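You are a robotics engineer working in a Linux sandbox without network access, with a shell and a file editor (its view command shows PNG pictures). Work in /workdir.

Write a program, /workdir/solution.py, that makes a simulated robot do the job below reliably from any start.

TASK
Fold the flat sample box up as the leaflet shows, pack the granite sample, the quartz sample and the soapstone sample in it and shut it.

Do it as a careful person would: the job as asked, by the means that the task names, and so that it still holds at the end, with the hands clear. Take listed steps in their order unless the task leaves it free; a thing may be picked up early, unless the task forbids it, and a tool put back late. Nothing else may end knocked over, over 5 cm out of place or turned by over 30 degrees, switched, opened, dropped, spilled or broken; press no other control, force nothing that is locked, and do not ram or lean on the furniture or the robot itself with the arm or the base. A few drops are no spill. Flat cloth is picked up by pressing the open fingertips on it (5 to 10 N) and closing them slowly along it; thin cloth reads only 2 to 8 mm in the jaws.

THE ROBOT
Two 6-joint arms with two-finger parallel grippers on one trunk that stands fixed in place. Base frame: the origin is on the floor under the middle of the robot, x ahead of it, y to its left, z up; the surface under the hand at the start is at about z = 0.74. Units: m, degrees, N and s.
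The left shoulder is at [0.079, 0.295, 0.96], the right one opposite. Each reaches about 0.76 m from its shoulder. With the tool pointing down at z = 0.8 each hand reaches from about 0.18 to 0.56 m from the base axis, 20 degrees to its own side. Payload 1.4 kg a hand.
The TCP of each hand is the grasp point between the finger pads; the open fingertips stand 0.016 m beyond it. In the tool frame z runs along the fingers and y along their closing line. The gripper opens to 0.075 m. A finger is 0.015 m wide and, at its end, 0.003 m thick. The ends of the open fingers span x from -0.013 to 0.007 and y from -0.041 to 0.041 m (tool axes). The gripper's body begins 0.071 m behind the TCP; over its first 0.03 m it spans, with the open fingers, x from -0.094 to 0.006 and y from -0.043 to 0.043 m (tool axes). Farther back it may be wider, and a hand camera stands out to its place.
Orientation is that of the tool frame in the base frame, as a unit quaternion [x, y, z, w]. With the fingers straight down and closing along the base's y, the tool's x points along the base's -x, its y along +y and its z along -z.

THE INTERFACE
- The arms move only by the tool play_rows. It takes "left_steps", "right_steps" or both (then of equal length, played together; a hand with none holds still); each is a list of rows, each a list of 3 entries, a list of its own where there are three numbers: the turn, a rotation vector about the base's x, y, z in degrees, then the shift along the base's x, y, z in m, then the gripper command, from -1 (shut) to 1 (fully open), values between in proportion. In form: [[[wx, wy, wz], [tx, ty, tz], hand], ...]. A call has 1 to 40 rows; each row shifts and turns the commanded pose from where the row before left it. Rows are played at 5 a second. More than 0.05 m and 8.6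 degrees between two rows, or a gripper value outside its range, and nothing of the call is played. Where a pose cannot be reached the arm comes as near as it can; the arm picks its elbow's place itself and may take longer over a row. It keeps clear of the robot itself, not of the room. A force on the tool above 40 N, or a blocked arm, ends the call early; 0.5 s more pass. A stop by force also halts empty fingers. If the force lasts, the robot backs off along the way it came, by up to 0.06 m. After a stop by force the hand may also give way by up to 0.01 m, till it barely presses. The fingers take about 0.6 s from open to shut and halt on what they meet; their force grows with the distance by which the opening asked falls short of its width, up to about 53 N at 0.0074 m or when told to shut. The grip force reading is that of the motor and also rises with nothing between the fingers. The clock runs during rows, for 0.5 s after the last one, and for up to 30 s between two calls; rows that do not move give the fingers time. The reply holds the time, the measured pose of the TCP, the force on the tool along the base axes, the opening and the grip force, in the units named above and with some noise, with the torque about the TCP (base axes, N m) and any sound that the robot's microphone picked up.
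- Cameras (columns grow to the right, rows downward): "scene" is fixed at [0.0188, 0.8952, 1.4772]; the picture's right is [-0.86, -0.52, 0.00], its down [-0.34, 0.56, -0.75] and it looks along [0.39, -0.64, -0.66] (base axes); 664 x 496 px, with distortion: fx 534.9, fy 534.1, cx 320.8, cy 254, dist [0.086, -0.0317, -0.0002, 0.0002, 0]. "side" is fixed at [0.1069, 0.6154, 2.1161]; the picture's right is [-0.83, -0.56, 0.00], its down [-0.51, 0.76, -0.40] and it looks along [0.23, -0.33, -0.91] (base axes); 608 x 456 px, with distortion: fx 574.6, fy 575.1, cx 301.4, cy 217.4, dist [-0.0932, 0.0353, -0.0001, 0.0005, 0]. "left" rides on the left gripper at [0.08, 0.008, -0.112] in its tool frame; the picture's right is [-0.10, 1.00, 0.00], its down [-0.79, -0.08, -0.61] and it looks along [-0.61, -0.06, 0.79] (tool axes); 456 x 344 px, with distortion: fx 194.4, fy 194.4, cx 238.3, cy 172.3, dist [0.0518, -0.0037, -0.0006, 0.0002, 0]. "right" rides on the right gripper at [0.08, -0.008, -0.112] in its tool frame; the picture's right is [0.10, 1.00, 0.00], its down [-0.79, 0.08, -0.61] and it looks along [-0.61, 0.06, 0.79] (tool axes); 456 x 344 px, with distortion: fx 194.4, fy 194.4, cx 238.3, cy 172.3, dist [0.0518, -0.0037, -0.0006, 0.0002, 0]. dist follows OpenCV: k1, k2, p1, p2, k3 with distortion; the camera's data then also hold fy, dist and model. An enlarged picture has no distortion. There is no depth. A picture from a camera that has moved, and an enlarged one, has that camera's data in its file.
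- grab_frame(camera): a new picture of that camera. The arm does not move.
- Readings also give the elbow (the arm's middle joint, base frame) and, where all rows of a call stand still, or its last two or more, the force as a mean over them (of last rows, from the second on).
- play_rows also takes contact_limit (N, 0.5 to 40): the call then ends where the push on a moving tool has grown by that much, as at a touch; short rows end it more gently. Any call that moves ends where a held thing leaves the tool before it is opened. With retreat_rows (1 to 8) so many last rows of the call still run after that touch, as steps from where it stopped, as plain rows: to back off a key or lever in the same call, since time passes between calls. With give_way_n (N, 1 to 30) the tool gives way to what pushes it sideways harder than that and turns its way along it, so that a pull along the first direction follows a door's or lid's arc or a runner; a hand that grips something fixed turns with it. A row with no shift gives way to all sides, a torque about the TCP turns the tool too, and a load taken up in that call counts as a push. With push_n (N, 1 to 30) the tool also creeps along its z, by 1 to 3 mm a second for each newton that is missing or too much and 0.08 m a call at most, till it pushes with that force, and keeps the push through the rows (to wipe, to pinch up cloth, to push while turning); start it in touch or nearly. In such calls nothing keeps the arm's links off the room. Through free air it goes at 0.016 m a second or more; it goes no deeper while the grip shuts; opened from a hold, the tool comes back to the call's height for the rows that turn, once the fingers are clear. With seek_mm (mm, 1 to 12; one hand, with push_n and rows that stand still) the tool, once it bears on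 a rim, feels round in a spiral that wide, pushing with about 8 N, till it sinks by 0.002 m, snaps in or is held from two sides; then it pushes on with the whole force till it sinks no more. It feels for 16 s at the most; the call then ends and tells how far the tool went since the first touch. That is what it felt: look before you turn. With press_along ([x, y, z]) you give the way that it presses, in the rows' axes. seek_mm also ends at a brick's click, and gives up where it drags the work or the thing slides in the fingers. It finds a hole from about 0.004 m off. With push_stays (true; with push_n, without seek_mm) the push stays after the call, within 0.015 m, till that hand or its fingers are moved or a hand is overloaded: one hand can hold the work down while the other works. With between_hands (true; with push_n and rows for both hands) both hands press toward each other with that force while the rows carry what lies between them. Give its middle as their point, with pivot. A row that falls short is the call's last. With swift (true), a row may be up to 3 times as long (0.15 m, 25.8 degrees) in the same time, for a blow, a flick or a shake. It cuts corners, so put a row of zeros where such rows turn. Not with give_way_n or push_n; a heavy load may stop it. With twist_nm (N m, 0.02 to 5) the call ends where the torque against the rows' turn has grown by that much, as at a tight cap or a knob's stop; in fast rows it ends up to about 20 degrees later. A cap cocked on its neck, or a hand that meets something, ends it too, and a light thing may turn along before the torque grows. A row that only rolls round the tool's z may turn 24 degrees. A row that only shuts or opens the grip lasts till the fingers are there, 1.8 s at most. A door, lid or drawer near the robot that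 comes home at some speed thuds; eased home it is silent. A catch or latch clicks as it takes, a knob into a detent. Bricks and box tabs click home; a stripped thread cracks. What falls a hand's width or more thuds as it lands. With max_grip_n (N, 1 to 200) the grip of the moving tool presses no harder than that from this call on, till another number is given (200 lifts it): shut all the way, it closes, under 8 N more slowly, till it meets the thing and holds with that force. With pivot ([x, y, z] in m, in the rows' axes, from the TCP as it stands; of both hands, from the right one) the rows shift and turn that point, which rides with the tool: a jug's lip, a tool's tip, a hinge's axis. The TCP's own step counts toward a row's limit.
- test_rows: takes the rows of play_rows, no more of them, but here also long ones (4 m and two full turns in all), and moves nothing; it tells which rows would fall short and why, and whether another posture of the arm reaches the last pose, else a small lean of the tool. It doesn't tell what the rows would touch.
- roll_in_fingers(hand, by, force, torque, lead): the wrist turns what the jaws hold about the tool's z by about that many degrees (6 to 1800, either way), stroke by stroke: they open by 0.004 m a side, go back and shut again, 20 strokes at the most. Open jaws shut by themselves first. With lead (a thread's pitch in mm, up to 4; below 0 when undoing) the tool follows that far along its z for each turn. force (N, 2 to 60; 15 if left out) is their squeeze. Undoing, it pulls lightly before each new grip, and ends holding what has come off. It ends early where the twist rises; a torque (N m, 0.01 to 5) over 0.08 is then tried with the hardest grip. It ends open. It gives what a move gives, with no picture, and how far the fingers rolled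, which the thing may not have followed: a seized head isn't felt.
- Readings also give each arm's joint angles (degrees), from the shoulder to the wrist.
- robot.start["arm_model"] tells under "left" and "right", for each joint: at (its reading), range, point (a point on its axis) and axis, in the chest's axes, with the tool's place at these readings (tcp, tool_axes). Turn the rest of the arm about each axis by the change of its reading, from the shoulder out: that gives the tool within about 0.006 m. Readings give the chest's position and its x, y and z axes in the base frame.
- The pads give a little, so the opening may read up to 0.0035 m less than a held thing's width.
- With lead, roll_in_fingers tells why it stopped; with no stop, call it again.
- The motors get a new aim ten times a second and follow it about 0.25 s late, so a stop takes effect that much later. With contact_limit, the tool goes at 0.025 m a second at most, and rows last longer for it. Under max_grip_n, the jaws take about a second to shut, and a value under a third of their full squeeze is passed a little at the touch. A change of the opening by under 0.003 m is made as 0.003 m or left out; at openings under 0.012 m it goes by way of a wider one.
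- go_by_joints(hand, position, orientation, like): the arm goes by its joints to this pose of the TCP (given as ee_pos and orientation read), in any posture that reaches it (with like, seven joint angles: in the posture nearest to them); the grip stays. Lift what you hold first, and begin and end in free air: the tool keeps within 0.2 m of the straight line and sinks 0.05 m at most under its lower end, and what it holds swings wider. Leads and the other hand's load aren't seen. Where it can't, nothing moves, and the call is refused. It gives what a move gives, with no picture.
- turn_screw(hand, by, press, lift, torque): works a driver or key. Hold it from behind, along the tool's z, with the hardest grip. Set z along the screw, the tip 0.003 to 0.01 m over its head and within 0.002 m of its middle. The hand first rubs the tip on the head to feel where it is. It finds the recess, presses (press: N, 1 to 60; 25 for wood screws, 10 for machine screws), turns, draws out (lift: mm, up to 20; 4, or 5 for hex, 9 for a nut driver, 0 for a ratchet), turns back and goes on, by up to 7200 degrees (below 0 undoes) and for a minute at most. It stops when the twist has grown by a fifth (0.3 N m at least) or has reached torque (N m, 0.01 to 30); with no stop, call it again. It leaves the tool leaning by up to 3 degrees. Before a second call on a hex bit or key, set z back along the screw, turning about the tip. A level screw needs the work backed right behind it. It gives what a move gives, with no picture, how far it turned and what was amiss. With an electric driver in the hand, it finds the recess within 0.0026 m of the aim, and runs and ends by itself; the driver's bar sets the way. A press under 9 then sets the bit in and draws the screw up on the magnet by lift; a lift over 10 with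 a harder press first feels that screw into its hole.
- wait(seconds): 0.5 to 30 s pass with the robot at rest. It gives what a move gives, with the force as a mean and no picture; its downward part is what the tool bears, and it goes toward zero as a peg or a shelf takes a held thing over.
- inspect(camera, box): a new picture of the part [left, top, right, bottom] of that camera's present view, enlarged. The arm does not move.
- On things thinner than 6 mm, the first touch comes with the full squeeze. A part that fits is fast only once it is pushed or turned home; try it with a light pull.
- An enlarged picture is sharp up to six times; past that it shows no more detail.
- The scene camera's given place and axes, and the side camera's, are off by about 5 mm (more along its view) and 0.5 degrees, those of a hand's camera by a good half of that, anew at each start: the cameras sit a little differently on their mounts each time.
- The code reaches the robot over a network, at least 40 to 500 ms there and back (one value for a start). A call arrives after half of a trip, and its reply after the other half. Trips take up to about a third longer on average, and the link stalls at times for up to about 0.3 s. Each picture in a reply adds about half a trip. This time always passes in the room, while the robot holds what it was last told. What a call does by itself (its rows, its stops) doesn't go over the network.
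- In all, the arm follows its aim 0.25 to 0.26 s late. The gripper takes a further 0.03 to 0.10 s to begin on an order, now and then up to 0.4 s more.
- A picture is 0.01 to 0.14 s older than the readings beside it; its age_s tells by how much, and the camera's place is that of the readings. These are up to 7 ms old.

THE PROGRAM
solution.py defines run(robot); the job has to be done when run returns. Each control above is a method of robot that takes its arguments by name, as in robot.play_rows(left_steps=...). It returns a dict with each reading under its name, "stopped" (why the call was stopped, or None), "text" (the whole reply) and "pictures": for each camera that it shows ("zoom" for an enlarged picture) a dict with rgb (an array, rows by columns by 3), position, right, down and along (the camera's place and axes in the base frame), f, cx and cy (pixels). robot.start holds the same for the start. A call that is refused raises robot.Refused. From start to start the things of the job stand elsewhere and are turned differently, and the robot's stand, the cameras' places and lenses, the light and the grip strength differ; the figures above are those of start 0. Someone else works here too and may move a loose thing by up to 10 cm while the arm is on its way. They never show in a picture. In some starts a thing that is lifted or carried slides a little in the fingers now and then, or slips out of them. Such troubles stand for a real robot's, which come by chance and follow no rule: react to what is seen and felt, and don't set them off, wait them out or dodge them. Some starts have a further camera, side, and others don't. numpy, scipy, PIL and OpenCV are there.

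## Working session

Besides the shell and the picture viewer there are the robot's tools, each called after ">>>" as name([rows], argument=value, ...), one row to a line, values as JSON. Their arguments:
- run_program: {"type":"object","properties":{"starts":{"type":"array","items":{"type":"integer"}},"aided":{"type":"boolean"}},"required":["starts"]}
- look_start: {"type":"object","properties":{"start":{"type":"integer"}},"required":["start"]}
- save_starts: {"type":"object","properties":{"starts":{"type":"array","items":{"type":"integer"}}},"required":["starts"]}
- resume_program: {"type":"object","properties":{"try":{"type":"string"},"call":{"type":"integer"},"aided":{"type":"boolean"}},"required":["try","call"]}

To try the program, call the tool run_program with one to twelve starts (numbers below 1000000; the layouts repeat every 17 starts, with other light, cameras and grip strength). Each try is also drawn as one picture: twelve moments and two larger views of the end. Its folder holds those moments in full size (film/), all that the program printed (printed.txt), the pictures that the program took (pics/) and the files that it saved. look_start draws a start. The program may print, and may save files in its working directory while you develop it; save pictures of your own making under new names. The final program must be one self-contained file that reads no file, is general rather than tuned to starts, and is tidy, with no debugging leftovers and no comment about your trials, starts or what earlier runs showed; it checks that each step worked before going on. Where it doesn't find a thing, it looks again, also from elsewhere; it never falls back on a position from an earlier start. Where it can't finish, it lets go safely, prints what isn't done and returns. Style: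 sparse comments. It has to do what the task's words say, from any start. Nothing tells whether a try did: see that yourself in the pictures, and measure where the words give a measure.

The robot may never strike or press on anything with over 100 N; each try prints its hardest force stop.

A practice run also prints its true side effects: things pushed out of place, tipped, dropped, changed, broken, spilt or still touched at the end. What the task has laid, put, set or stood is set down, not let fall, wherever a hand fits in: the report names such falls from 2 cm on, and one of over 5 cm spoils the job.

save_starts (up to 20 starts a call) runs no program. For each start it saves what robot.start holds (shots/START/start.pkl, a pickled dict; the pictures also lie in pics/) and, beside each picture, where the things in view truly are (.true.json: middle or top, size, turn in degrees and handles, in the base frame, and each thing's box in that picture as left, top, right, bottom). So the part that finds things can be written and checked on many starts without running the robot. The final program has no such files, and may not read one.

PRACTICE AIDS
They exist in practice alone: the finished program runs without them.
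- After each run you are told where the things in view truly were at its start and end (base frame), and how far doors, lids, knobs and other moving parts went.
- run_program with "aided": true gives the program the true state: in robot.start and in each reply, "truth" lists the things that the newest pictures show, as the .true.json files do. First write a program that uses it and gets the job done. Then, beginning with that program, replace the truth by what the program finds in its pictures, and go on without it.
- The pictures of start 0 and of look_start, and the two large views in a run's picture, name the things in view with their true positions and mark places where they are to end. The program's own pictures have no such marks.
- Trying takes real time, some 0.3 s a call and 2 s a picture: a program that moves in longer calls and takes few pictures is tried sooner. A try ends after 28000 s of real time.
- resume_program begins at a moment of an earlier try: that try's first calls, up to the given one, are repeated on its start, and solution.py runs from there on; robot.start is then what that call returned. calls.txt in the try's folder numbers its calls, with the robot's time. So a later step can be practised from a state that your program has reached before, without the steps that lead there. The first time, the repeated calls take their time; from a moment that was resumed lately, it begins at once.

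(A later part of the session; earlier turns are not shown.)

View /tmp/a.png

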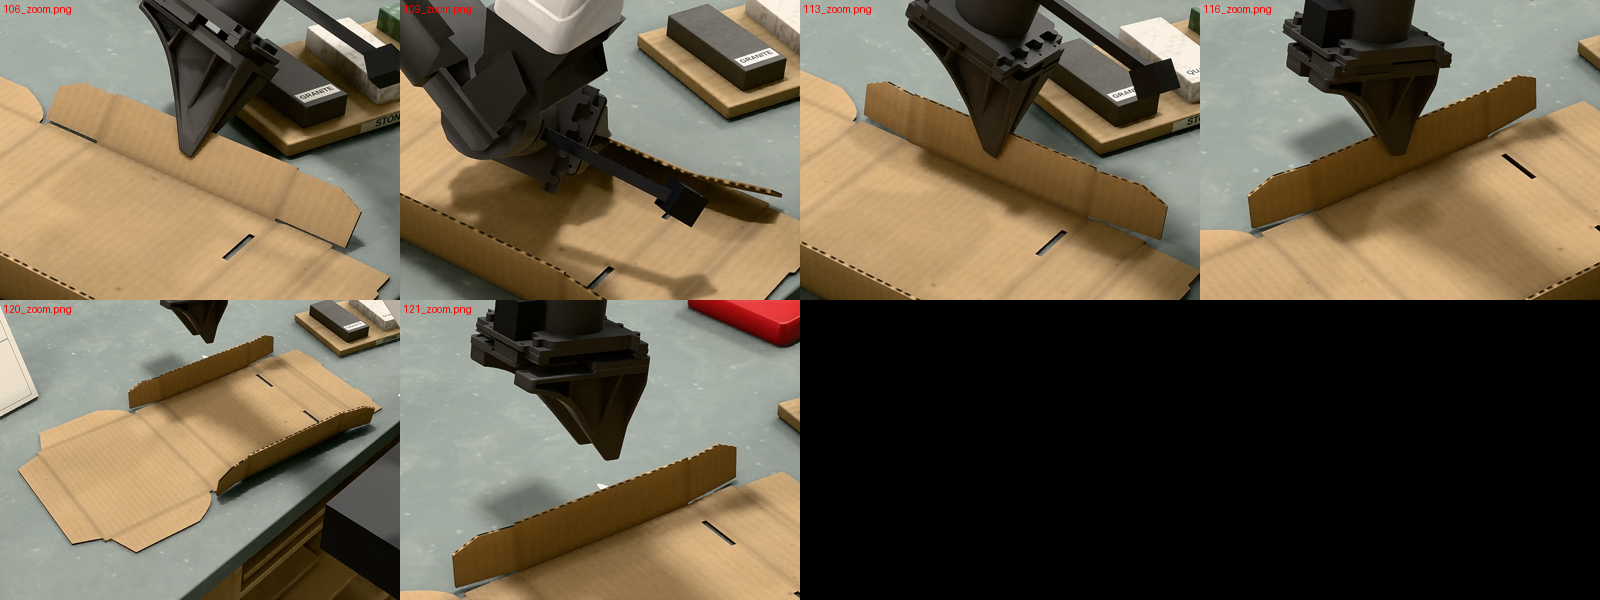

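```bash
cd /workdir; ls; ls src dev; wc -l src/* dev/*; cat mk.sh; cat src/a_geom.py src/b_arm.py
```

```text
__pycache__
dev
mk.sh
pics
runs
shots
solution.py
src
start0
dev:
cal.pkl
env.py
env2.py
lib0.py
lib1.py
lib2.py
lib3.py
lib4.py
sheet.py
tools.py
wrap.py

src:
a_geom.py
b_arm.py
c_card.py
d_vision.py
e_world.py
f_motion.py
g_plan.py
    74 src/a_geom.py
   127 src/b_arm.py
   120 src/c_card.py
    83 src/d_vision.py
   180 src/e_world.py
   156 src/f_motion.py
    72 src/g_plan.py
   200 dev/cal.pkl
    10 dev/env.py
    21 dev/env2.py
    16 dev/lib0.py
    80 dev/lib1.py
    31 dev/lib2.py
    97 dev/lib3.py
    28 dev/lib4.py
    12 dev/sheet.py
    40 dev/tools.py
    43 dev/wrap.py
  1390 total
#!/bin/bash
cd /workdir; (for f in src/*.py; do cat $f; echo; echo; done; cat dev/wrap.py dev/tools.py -) > solution.py; python3 -m py_compile solution.py
"""Fold the flat sample box, pack the three stone samples and shut it."""
import itertools

import cv2
import numpy as np
from scipy.spatial.distance import cdist
from scipy.spatial.transform import Rotation

X, Y, Z = np.eye(3)
TABLE = 0.74
SIDE = {'left': -1, 'right': 1}
OTHER = {'left': 'right', 'right': 'left'}


class Trouble(Exception):
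    pass


def unit(v):
    v = np.asarray(v, float)
    return v / np.linalg.norm(v, axis=-1, keepdims=True)


def norm(v):
    return np.linalg.norm(v, axis=-1)


def sin(deg):
    return np.sin(np.radians(deg))


def cos(deg):
    return np.cos(np.radians(deg))


def wrap(deg, period=360):
    return (deg + period / 2) % period - period / 2


def rexp(v):
    x, y, z = v
    a = max(np.sqrt(x * x + y * y + z * z), 1e-9)
    K = np.array([[0, -z, y], [z, 0, -x], [-y, x, 0]]) / a
    return np.eye(3) + np.sin(a) * K + (1 - np.cos(a)) * K @ K


def rlog(R):
    return Rotation.from_matrix(R).as_rotvec()


def rot(axis, deg):
    return rexp(unit(axis) * np.radians(deg))


def frame(z, y):
    z = unit(z)
    y = unit(y - z * (y @ z))
    return np.c_[np.cross(y, z), y, z]


def grid(*axes):
    return np.array(list(itertools.product(*axes)), float)


def inside(poly, P):
    a, b = poly, np.roll(poly, -1, 0)
    x, y = P[:, :1], P[:, 1:2]
    cut = a[:, 0] + (b[:, 0] - a[:, 0]) * (y - a[:, 1]) / (b[:, 1] - a[:, 1] + 1e-12)
    return (((a[:, 1] > y) != (b[:, 1] > y)) & (x < cut)).sum(1) % 2 == 1


DOWN = frame(-Z, Y)


# ---------------------------------------------------------------- arm model

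SERVO = np.array([80., 80., 80., 10., 10., 10.])                # N m / rad
GEAR = np.radians([.12, .12, .12, .5, .5, .5])                  # rad / N m, unseen by the motors
PLAY = np.radians([.2, .04, .02, .05, .1, .05])
FRICTION = np.radians([.25, .78, .55, .43, .42, .41])
TIP = 0.016


def hand_blocks(opening):
    """Convex blocks of the gripper in the tool frame, eight corners each."""
    def block(*levels):
        return np.vstack([grid(xs, ys, [z]) for z, xs, ys in levels]) / 1000
    g = opening * 500
    blocks = []
    for s in (1, -1):
        end = (16, (-7, 7), (s * g, s * (g + 3)))
        waist = (-12, (-30, 7), (s * g, s * (g + 7)))
        root = (-58, (-80, 7), (s * g, s * (g + 23)))
        rack = [(z, (-95, 7), (s * (g - 42), s * (g + 24))) for z in (-58, -72)]
        blocks += [block(end, waist), block(waist, root), block(*rack)]
    blocks.append(block(*[(z, (-94, 7), (-48, 48)) for z in (-71, -90)]))
    blocks.append(block(*[(z, (-74, -14), (-30, 30)) for z in (-90, -195)]))
    blocks.append(block((-92, (-14, 102), (-26, 26)), (-140, (-14, 102), (-26, 26))))
    return blocks


def cloud(blocks, spacing=.03):
    points = []
    for b in blocks:
        sizes = [norm(b[4] - b[0]), norm(b[6] - b[4]), norm(b[5] - b[4])]
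        w = grid(*[np.linspace(0, 1, int(s / spacing) + 2) for s in sizes])
        w = w[((w == 0) | (w == 1)).any(1)]
        points.append(np.where(grid(*[(0, 1)] * 3)[None], w[:, None], 1 - w[:, None]).prod(2) @ b)
    return np.vstack(points)


SHUT_CLOUD = cloud(hand_blocks(0))
CLOUD_SPREAD = (cloud(hand_blocks(.05)) - SHUT_CLOUD) / .05


class Arm:
    """Base turn, three pitch joints, wrist yaw and roll."""
    HOME = np.radians([0, 0, 90, 0, 90, 0])

    def __init__(self, start, hand):
        model = start['arm_model'][hand]
        self.joints = [i for i, a in enumerate(model['axis']) if norm(a) > .5]
        chest, origin = np.array(start['chest axes']).T, np.array(start['chest position'])
        self.limits = np.radians(model['range'])[self.joints]
        self.zero = np.radians(model['at'])[self.joints]
        self.points = np.array(model['point'])[self.joints] @ chest.T + origin
        self.axes = unit(np.array(model['axis'])[self.joints]) @ chest.T
        self.p0, self.R0 = chest @ model['tcp'] + origin, chest @ np.array(model['tool_axes']).T
        p, R, P, A = self.chain(self.HOME)
        p[1] = P[:, 1] = P[0, 1]
        self.zero, self.p0, self.R0, self.points, self.axes = self.HOME, p, np.round(R), P, np.round(A)
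        self.wrist = self.R0.T @ (np.array([P[4, 0], P[0, 1], P[3, 2]]) - p)
        fore = P[3] - P[2]
        self.lengths = P[2, 2] - P[1, 2], norm(fore), P[4, 0] - P[3, 0]
        self.kink = np.arctan2(fore[2], fore[0])

    def chain(self, q):
        R, t, P, A = np.eye(3), np.zeros(3), [], []
        for p, a, d in zip(self.points, self.axes, q - self.zero):
            P.append(R @ p + t)
            A.append(R @ a)
            Q = rexp(a * d)
            t, R = R @ (p - Q @ p) + t, R @ Q
        return R @ self.p0 + t, R @ self.R0, np.array(P), np.array(A)

    def fk(self, q):
        return self.chain(q)[:2]

    def ik(self, p, R):
        """Joint angles and the margin (degrees) to the nearest limit, negative when out of reach."""
        l1, l2, l3 = self.lengths
        W, z = p + R @ self.wrist, R[:, 2]
        d = W - self.points[0]
        r = unit([d[0], d[1], 0])
        yaw = np.arcsin(np.clip(z[1] * r[0] - z[0] * r[1], -1, 1))
        pitch = (np.arctan2(-z[2], z @ r) + np.pi / 2) % (2 * np.pi) - np.pi / 2
        a = d @ r - (self.points[1, 0] - self.points[0, 0]) - l3 * np.cos(pitch)
        b = W[2] - self.points[1, 2] + l3 * np.sin(pitch)
        c = (a * a + b * b - l1 * l1 - l2 * l2) / (2 * l1 * l2)
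        elbow = np.arccos(np.clip(c, -1, 1))
        q2 = np.arctan2(a, b) - np.arctan2(l2 * np.sin(elbow), l1 + l2 * np.cos(elbow))
        q3 = elbow + self.kink
        n = r * np.sin(pitch) + Z * np.cos(pitch)
        roll = np.arctan2(n @ R[:, 1], -n @ R[:, 0])
        q = np.array([np.arctan2(r[1], r[0]) * self.axes[0, 2], q2, q3, pitch - q2 - q3 + np.pi / 2,
                      np.pi / 2 + yaw * self.axes[4, 2], roll * self.axes[5, 0]])
        margin = np.degrees(min((q - self.limits[:, 0]).min(), (self.limits[:, 1] - q).min(), (elbow - .25) / 2))
        return q, margin if c < 1 else min(margin, 100 * (.92 - c))

    def torque(self, q, pushes):
        """Joint torques for forces that the tool puts on the world, each at a point of the tool."""
        p, R, P, A = self.chain(q)
        return sum(((np.cross(p + R @ at - P, force) * A).sum(1) for at, force in pushes), np.zeros(6))

    def sag(self, q):
        p, R, P, A = self.chain(q)
        W = p + R @ self.wrist
        centres = np.array([P[0], (P[1] + P[2]) / 2, (P[2] + P[3]) / 2, (P[3] + P[4]) / 2, W, W + R @ [.01, 0, .07]])
        weights = np.array([0, 6, 10, 4.5, 4, 7.5])
        moments = np.cumsum((centres * weights[:, None])[::-1], 0)[::-1] - P * np.cumsum(weights[::-1])[::-1, None]
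        return GEAR * (moments[:, 0] * A[:, 1] - moments[:, 1] * A[:, 0])

    def link_blocks(self, q):
        p, R, P, A = self.chain(q)
        W = p + R @ self.wrist
        blocks = []
        for a, b, across, r in ((P[1], P[2], A[1], .045), (P[2], P[3], A[1], .042), (P[3], P[4], A[1], .036),
                                (W, W + A[4] * .09, A[1], .034)):
            e = frame(b - a, across)
            blocks.append(np.vstack([c + grid((-r, r), (-r, r), [0]) @ e.T for c in (a, b)]))
        return blocks



    def link_balls(self, q):
        p, R, P, A = self.chain(q)
        W, base = p + R @ self.wrist, np.r_[P[0, :2], .9]
        links = ((base, P[1], .06, 2), (P[1], P[2], .05, 6), (P[2], P[3], .045, 6), (P[3], P[4], .04, 3),
                 (W, W + A[4] * .07, .038, 3))
        return (np.vstack([np.linspace(a, b, n) for a, b, _, n in links]),
                np.concatenate([np.full(n, r) for _, _, r, n in links]))
```

```bash
cd /workdir; cat src/c_card.py src/d_vision.py src/e_world.py
```

```text
# ---------------------------------------------------------------- the blank
# Box frame: u to the right, v toward the lid, origin under the middle of the floor panel.

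THICK = 0.003


def cut_pattern():
    def both(half):
        return half + [(-u, v) for u, v in half[::-1]]
    panels = {
        'floor': ('', (0, 0), (1, 0), both([(96.2, -81.5), (96.2, 81.5)])),
        'front': ('floor', (0, -81.5), (-1, 0), both([(97.7, -125.3), (97.7, -87), (96.2, -81.5)])),
        'top': ('front', (0, -125.3), (-1, 0), both([(93.5, -131.3), (93.5, -125.3)])),
        'inner': ('top', (0, -131.3), (-1, 0),
                  both([(35.5, -173), (38.6, -176), (68.2, -176), (71.3, -173), (90.3, -173), (93.5, -131.3)])),
        'back': ('floor', (0, 81.5), (1, 0), both([(96.2, 81.5), (96.2, 125)])),
        'lid': ('back', (0, 125), (1, 0), both([(92.4, 125), (92.4, 277)])),
        'flap': ('lid', (0, 277), (1, 0), both([(87.3, 277), (75, 311)]))}
    for name, s in SIDE.items():
        for part, parent, pivot, axis, outline in (
                ('', 'floor', (96.2, 0), (0, -s), [(96.2, -78.6), (139, -78.6), (139, 78.6), (96.2, 78.6)]),
                (' front ear', name, (118.5, -78.6), (-1, 0),
                 [(100, -134.3), (127, -134.3), (137, -115), (137, -78.6), (100, -78.6)]),
                (' back ear', name, (118.5, 78.6), (1, 0),
                 [(99.8, 78.6), (137, 78.6), (137, 108), (127, 127.7), (99.8, 127.7)]),
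                (' wing', 'lid', (92.4, 205), (0, -s),
                 [(92.4, 130.8), (99.5, 132.3), (105, 135.9), (112, 143.3), (119.4, 154.5), (126.4, 168),
                  (126.4, 256), (92.4, 270)])):
            panels[name + part] = parent, (s * pivot[0], pivot[1]), axis, [(s * u, v) for u, v in outline][::s]
    names = list(panels)
    parent, pivot, axis, outline = zip(*panels.values())
    return (names, [names.index(p) if p else -1 for p in parent], np.c_[np.array(pivot) / 1000, np.zeros(len(names))],
            np.c_[np.array(axis), np.zeros(len(names))], [np.array(o) / 1000 for o in outline])


NAMES, PARENT, PIVOT, AXIS, OUTLINE = cut_pattern()
PANEL = {name: i for i, name in enumerate(NAMES)}
SLOTS = [np.array([(s * 34.5, -78), (s * 34.5, -73), (s * 71.7, -73), (s * 71.7, -78)][::s]) / 1000 for s in (1, -1)]
LOW, HIGH = (np.array([np.r_[end(o, 0), 0] for o in OUTLINE]) for end in (np.min, np.max))
CARRIED_BY = np.eye(len(NAMES))
for _i in range(1, len(NAMES)):
    CARRIED_BY[_i] += CARRIED_BY[PARENT[_i]]


def rim_pieces(length=.011):
    """Short pieces of all panel borders: panel, middle, outward normal, half length, hinge (0 for a cut edge)."""
    pieces = []
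    for i, outline in enumerate(OUTLINE):
        for poly in [outline] + (SLOTS if i == 0 else []):
            for a, b in zip(poly, np.roll(poly, -1, 0)):
                span = norm(b - a)
                n, t = round(span / length), (b - a) / span
                for k in range(n):
                    p, out = a + (b - a) * (k + .5) / n, np.array([t[1], -t[0]])
                    mates = [max(i, j) for j in range(len(NAMES)) if (PARENT[j] == i or PARENT[i] == j)
                             and inside(OUTLINE[j], (p + out * .0005)[None])[0]]
                    pieces.append((i, np.r_[p, 0], np.r_[out, 0], .4 * span / n, max(mates, default=0)))
    return [np.array(column) for column in zip(*pieces)]


RIM_PANEL, RIM_POINT, RIM_NORMAL, RIM_HALF, RIM_HINGE = rim_pieces()


class Box:
    """The card in one state: position (3), tilt (2), yaw and the fold angles, in radians."""

    def __init__(self, state):
        self.state = np.array(state)
        self.p, self.yaw = self.state[:3], np.degrees(state[5])
        self.R = rexp([state[3], state[4], 0]) @ rexp(Z * state[5])
        self.u, self.v, self.up = self.R.T
        self.angle = dict(zip(NAMES[1:], np.degrees(state[6:])))
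        Rs, ts = [self.R], [self.p + self.up * THICK / 2]
        for i in range(1, len(NAMES)):
            R, Q = Rs[PARENT[i]], rexp(AXIS[i] * state[5 + i])
            Rs.append(R @ Q)
            ts.append(ts[PARENT[i]] + R @ (PIVOT[i] - Q @ PIVOT[i]))
        self.Rs, self.ts = np.array(Rs), np.array(ts)
        self.pivots = np.einsum('nij,nj->ni', self.Rs, PIVOT) + self.ts
        self.axes = np.einsum('nij,nj->ni', self.Rs, AXIS)

    def at(self, u, v, z=0.):
        return self.p + self.R @ [u, v, z]

    def on(self, name, u, v, z=0.):
        """A point of the flat pattern as its panel now stands."""
        return self.Rs[PANEL[name]] @ [u, v, z] + self.ts[PANEL[name]]

    def hinge(self, name):
        """Middle and axis of a crease, and the way its panel points when flat."""
        i = PANEL[name]
        return self.pivots[i], self.axes[i], np.cross(self.Rs[PARENT[i]][:, 2], self.axes[i])

    def folded(self, angles):
        state = self.state.copy()
        for name, deg in angles.items():
            state[5 + PANEL[name]] = np.radians(deg)
        return Box(state)

    def rim(self):
        return np.einsum('nij,nj->ni', self.Rs[RIM_PANEL], RIM_POINT) + self.ts[RIM_PANEL]

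    def depth(self, eye, rays):
        """Distance along unit rays to the first panel that they meet."""
        nearest = np.full(len(rays), np.inf)
        for R, t, outline in zip(self.Rs, self.ts, OUTLINE):
            e, d = (eye - t) @ R, rays @ R
            s = (np.sign(e[2]) * THICK / 2 - e[2]) / (d[:, 2] + 1e-12)
            flat = e[:2] + d[:, :2] * s[:, None]
            k = np.flatnonzero((s > 0) & (s < nearest) & (flat > outline.min(0)).all(1) & (flat < outline.max(0)).all(1))
            k = k[inside(outline, flat[k])]
            nearest[k] = s[k]
        return nearest

    def distance(self, P, skip=()):
        """Distances from the points to the card."""
        keep = [i for i, name in enumerate(NAMES) if name not in skip]
        Q = (P - self.ts[keep, None]) @ self.Rs[keep]
        beside = np.maximum(np.maximum(LOW[keep, None] - Q, Q - HIGH[keep, None]), 0)
        return np.sqrt((beside ** 2).sum(2).min(0)) - THICK / 2
# ---------------------------------------------------------------- pictures

class View:
    """An undistorted picture with its pinhole camera."""

    def __init__(self, picture):
        self.f, self.centre = picture['f'], np.array([picture['cx'], picture['cy']])
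        self.p = np.array(picture['position'], float)
        self.R = Rotation.from_matrix(np.c_[picture['right'], picture['down'], picture['along']]).as_matrix()
        rgb = np.ascontiguousarray(picture['rgb'][..., :3])
        self.size = np.array(rgb.shape[1::-1])
        self.blind = np.zeros(rgb.shape[:2], np.uint8)
        if picture.get('dist') is not None:
            K = np.array([[self.f, 0, self.centre[0]], [0, self.f, self.centre[1]], [0, 0, 1]])
            lens = K.copy()
            lens[1, 1] = picture.get('fy', self.f)
            maps = cv2.initUndistortRectifyMap(lens, np.array(picture['dist']), None, K, tuple(self.size), cv2.CV_32FC1)
            rgb = cv2.remap(rgb, *maps, cv2.INTER_CUBIC, borderMode=cv2.BORDER_REPLICATE)
            self.blind = cv2.remap(self.blind, *maps, cv2.INTER_NEAREST, borderValue=1)
        self.rgb = rgb
        soft = cv2.GaussianBlur(rgb.astype(np.float32), (0, 0), .6)
        self.light = np.log(soft.mean(2) + 25)
        self.warmth = (soft[..., 0] - soft[..., 2]) / (soft.sum(2) + 120)

    def project(self, P):
        Q = (P - self.p) @ self.R
        return Q[..., :2] / np.maximum(Q[..., 2:], .01) * self.f + self.centre

    def rays(self, uv):
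        return unit(np.c_[(uv - self.centre) / self.f, np.ones(len(uv))]) @ self.R.T

    def sample(self, image, uv):
        flat = uv.reshape(len(uv), -1, 2).astype(np.float32)
        values = cv2.remap(image, flat, None, cv2.INTER_LINEAR, borderMode=cv2.BORDER_REPLICATE)
        return values.reshape(uv.shape[:-1] + image.shape[2:])

    def sees(self, P):
        uv = self.project(P)
        ok = ((P - self.p) @ self.R[:, 2] > .03) & (uv > 3).all(-1) & (uv < self.size - 4).all(-1)
        i = np.clip(uv, 0, self.size - 1).astype(int)
        return ok & (self.blind[i[..., 1], i[..., 0]] == 0)

    def cover(self, blocks, pad):
        for block in blocks:
            depth = (block - self.p) @ self.R[:, 2]
            if depth.max() > .02:
                hull = cv2.convexHull(np.clip(self.project(block), -9000, 9000).astype(np.int32))
                cv2.fillConvexPoly(self.blind, hull, 1)
                cv2.polylines(self.blind, [hull], True, 1, int(2 * pad * self.f / max(depth.mean(), .1)) + 1)

    def across(self, P, along, outward):
        """Picture normals of edges, and how a shift of their points shows along those."""
        uv = self.project(P)
        t = unit(self.project(P + along * 1e-4) - uv + 1e-9)
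        n = np.c_[t[:, 1], -t[:, 0]]
        Q = (P - self.p) @ self.R
        gain = np.c_[n, -(n * Q[:, :2]).sum(1) / Q[:, 2]] @ self.R.T * (self.f / Q[:, 2:])
        flip = np.where((gain * outward).sum(1) < 0, -1, 1)[:, None]
        return uv, n * flip, gain * flip


def peaks(response, offsets, reach):
    """Best peak of each row near offset zero: its place and strength."""
    j = (response[:, 1:-1] * np.exp(-.5 * (offsets[1:-1] / reach[:, None]) ** 2)).argmax(1) + 1
    i = np.arange(len(j))
    a, b, c = response[i, j - 1], response[i, j], response[i, j + 1]
    fine = np.clip((a - c) / np.minimum(a - 2 * b + c, -1e-6), -1, 1) / 2
    return offsets[j] + fine * (offsets[1] - offsets[0]), b


def finger_outline(hand, opening):
    """Silhouette of the gripper as its own camera sees it: points, directions, outward normals."""
    g, k = opening * 500, -SIDE[hand]
    lines = [((-.45, -k * 22, -71.5), (-.45, -k * 6, -71.5), (0, 0, 1))]
    for s in (1, -1):
        lines += [((-14.75, s * g, 4), (-37.1, s * g, -30), (-1, 0, 1)),
                  ((7, s * (g + 1.44), 12), (7, s * (g + 4.86), -6), (0, s, 0)),
                  ((7, s * (g + 7.77), -18), (7, s * (g + 17.84), -42), (0, s, 0)),
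                  ((4.25, s * (g + 1.2), 16), (4.25, s * (g + 1.8), 16), (0, 0, 1))]
    a, b, n = np.repeat(np.array(lines), 5, 0).transpose(1, 0, 2)
    return (a + (b - a) * np.tile(np.linspace(0, 1, 5), len(lines))[:, None]) / 1000, unit(b - a), n


# ---------------------------------------------------------------- estimation

class World:
    """Kalman estimate of the arms' and cameras' errors together with the state of the box."""
    SLOT = {'left': 0, 'right': 15, 'scene': 30, 'side': 36}
    BOX = 42
    JITTER = np.r_[[.0008] * 3, np.radians([.2] * 3)]

    def __init__(self, arms, postures):
        self.arms = arms
        self.x = np.zeros(self.BOX + 5 + len(NAMES))
        arm = np.r_[np.radians([.7, 1, 1.3, 3, 1.8, 1.8]), [.006] * 3, [.0035] * 3, np.radians([.3] * 3)]
        fixed = np.r_[[.007] * 3, np.radians([.5] * 3)]
        root = np.diag(np.r_[arm, arm, fixed, fixed, np.full(5 + len(NAMES), 1e-4)])
        for hand, q in postures.items():
            k = self.SLOT[hand]
            p, _, P, A = arms[hand].chain(q)
            root[k + 6:k + 9, k:k + 6] = -np.cross(A, p - P).T * arm[:6]
        self.cov = root @ root.T
        self.x[self.BOX + 2] = TABLE

    @property
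    def box(self):
        return Box(self.x[self.BOX:])

    def loosen(self, index, sigma, value=None):
        i = self.BOX + index
        if value is not None:
            self.x[i] = value
            self.cov[i, :] = self.cov[:, i] = 0
        self.cov[i, i] += sigma ** 2

    def disturb(self, shift=.006, yaw=3.):
        for i, sigma in ((0, shift), (1, shift), (5, np.radians(yaw))):
            self.loosen(i, sigma)

    def expect(self, name, deg, sigma):
        self.loosen(5 + PANEL[name], np.radians(sigma), np.radians(deg))

    def put(self, p, yaw, shift=.01, turn=3.):
        for i, (value, sigma) in enumerate(zip([p[0], p[1], TABLE, 0, 0, np.radians(yaw)],
                                               [shift, shift, 1e-4, 1e-4, 1e-4, np.radians(turn)])):
            self.loosen(i, sigma, value)

    def tool(self, hand, q, x=None):
        """True pose of the tool, from joint angles that already allow for sag and play."""
        e = (self.x if x is None else x)[self.SLOT[hand]:]
        p, R = self.arms[hand].fk(q + e[:6])
        return p + e[6:9], R

    def joints(self, hand, p, R):
        e = self.x[self.SLOT[hand]:]
        q, margin = self.arms[hand].ik(p - e[6:9], R)
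        return q - e[:6], margin - np.degrees(abs(e[3]))

    def camera(self, view, x):
        e = x[self.SLOT[view.name]:]
        p, R = view.mount
        if view.name not in SIDE:
            return p + e[:3], rexp(e[3:6]) @ R
        tp, tR = self.tool(view.name, view.postures[view.name][0], x)
        return tp + tR @ (p + e[9:12]), tR @ rexp(e[12:15]) @ R

    def aim(self, view):
        """Give the view its estimated camera pose and mask the arms out."""
        view.p, view.R = self.camera(view, self.x)
        for hand, (q, opening) in view.postures.items():
            p, R = self.tool(hand, q)
            own = hand == view.name
            view.cover([b @ R.T + p for b in hand_blocks(opening)[:7 if own else 9]], .003 if own else .008)
            if not own:
                view.cover(self.arms[hand].link_blocks(q), .012)
        return view

    def sensitivity(self, view):
        G = np.zeros((6, len(self.x)))
        p, R = self.camera(view, self.x)
        k = self.SLOT[view.name]
        for i in range(k, k + (15 if view.name in SIDE else 6)):
            x = self.x.copy()
            x[i] += 1e-5
            p1, R1 = self.camera(view, x)
            G[:, i] = np.r_[p1 - p, rlog(R1 @ R.T)] / 1e-5
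        return G

    def fit_mount(self, view, opening):
        """Find the hand camera on its mount from the outline of the fingers in a mean picture."""
        P, along, out = finger_outline(view.name, opening)
        k = slice(self.SLOT[view.name] + 9, self.SLOT[view.name] + 15)
        prior, e = np.linalg.inv(self.cov[k, k]), self.x[k].copy()
        for reach in (14, 10, 6, 3, 2):
            view.p, view.R = view.mount[0] + e[:3], rexp(e[3:]) @ view.mount[1]
            uv, n, gain = view.across(P, along, out)
            s = np.arange(-reach - 1, reach + 1.1, .5)
            f = np.exp(view.sample(view.light, uv[:, None] + s[:, None] * n[:, None]))
            off, strength = peaks(f[:, 4:] - f[:, :-4], s[2:-2], np.full(len(P), 2. * reach))
            J, d = -np.c_[gain, np.cross(P - view.p, gain)], np.zeros(6)
            for scale in (reach, reach / 2, reach / 3, reach / 3):
                w = (strength > 12) / (1 + ((off - J @ d) / scale) ** 2) ** 2 / 4
                info = J.T @ (J * w[:, None])
                d = np.linalg.solve(info + prior, J.T @ (w * off) - prior @ (e - self.x[k]))
            e += d
        if w.mean() > .1:
            self.x[k], self.cov[k, k] = e, np.linalg.inv(info + prior)

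    def fit(self, views, stages=(2.5, 1.6, .9, .45, .2, .05)):
        """Pull the estimate onto the card's edges in the views; tells the share of edges found."""
        n = len(self.x)
        cov = np.zeros((n + 6 * len(views),) * 2)
        cov[:n, :n] = self.cov
        cov[n:, n:] = np.diag(np.concatenate([self.JITTER ** 2 * (1 if v.name in SIDE else .01) for v in views]))
        start = np.r_[self.x, np.zeros(6 * len(views))]
        prior, y = np.linalg.inv(cov), start.copy()
        gains = [self.sensitivity(v) for v in views]
        for stage in stages:
            box, rows = Box(y[self.BOX:n]), []
            for k, (view, G) in enumerate(zip(views, gains)):
                jitter = slice(n + 6 * k, n + 6 * k + 6)
                p, R = self.camera(view, y)
                view.p, view.R = p + y[jitter][:3], rexp(y[jitter][3:]) @ R
                edges = Edges(view, box)
                J = np.zeros((len(edges.P), len(y)))
                J[:, :n], J[:, jitter] = edges.by_camera @ G, edges.by_camera
                J[:, self.BOX:n] = edges.by_box
                reach = stage * np.sqrt(((J @ cov) * J).sum(1)) + 2.5 * edges.sigma
                rows.append((J, reach, edges.sigma, *edges.search(reach)))
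            J, reach, sigma, off, found = (np.concatenate(c) for c in zip(*rows))
            d = np.zeros(len(y))
            for share in (.8, .5, .3, .2, .2):
                w = found / (1 + ((off - J @ d) / np.maximum(share * reach, 1.5 * sigma)) ** 2) ** 2
                info = J.T @ (J * (w / (4 * sigma ** 2))[:, None])
                d = np.linalg.solve(info + prior, J.T @ (w * off / (4 * sigma ** 2)) - prior @ (y - start))
            y += d
        self.x, self.cov = y[:n], np.linalg.inv(info + prior)[:n, :n]
        self.cov = (self.cov + self.cov.T) / 2
        return (w > .4).sum() / max(len(w), 1)


class Edges:
    """The pieces of the card's rim that a view should show."""

    def __init__(self, view, box):
        R = box.Rs[RIM_PANEL]
        P, out = box.rim(), np.einsum('nij,nj->ni', R, RIM_NORMAL)
        ray = unit(P - view.p)
        face = R[:, :, 2] * -np.sign((R[:, :, 2] * ray).sum(1))[:, None]
        P = P + face * THICK / 2
        along = np.cross(out, face)
        ok = view.sees(P) & ((RIM_HINGE == 0) | (abs(box.state[5 + RIM_HINGE]) > .5)) & (abs((along * ray).sum(1)) < .95)
        ok[ok] = box.depth(view.p, unit(P[ok] - view.p)) > norm(P[ok] - view.p) - .004
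        self.view, self.index = view, np.flatnonzero(ok)
        self.P, out, face, along = P[ok], out[ok], face[ok], along[ok]
        self.uv, self.n, gain = view.across(self.P, along, out)
        self.half = view.project(self.P + along * RIM_HALF[ok, None]) - self.uv
        self.cut = np.maximum(-(gain * face).sum(1) * THICK, 0) * (RIM_HINGE[ok] == 0)
        scale = norm(gain)
        self.free = np.isinf(box.depth(view.p, view.rays(self.uv + self.n * (self.cut + .0035 * scale)[:, None])))
        self.sigma = np.hypot(.35, scale * np.where(RIM_HINGE[ok] == 0, .0005, .001))
        self.by_camera = -np.c_[gain, np.cross(self.P - view.p, gain)]
        turns = (np.cross(self.P[:, None] - box.pivots, gain[:, None]) * box.axes).sum(2) * CARRIED_BY[RIM_PANEL[ok]]
        self.by_box = np.c_[gain, np.cross(self.P - box.p, gain), turns[:, 1:]]

    def response(self, span):
        s = np.arange(-span - 1.5, span + 1.6, .5)
        uv = (self.uv[:, None, None] + s[:, None, None] * self.n[:, None, None]
              + np.linspace(-1, 1, 4)[:, None] * self.half[:, None, None])
        warmth, light = (self.view.sample(image, uv).mean(2) for image in (self.view.warmth, self.view.light))
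        clear = self.view.sample(self.view.blind, uv[:, 3:-3, 0]) == 0
        dw, dl = warmth[:, :-6] - warmth[:, 6:], light[:, :-6] - light[:, 6:]
        inner = np.where(self.cut[:, None] > 1, dl, abs(dl)) / .12
        return s[3:-3], np.where(self.free[:, None], dw / .04, inner) * clear

    def search(self, reach):
        if not len(reach):
            return reach, reach
        offsets, response = self.response(np.ceil(min(reach.max(), 80)))
        off, strength = peaks(response * (abs(offsets) < reach[:, None] + 1), offsets, reach)
        return off, (strength > 1) * 1.
```

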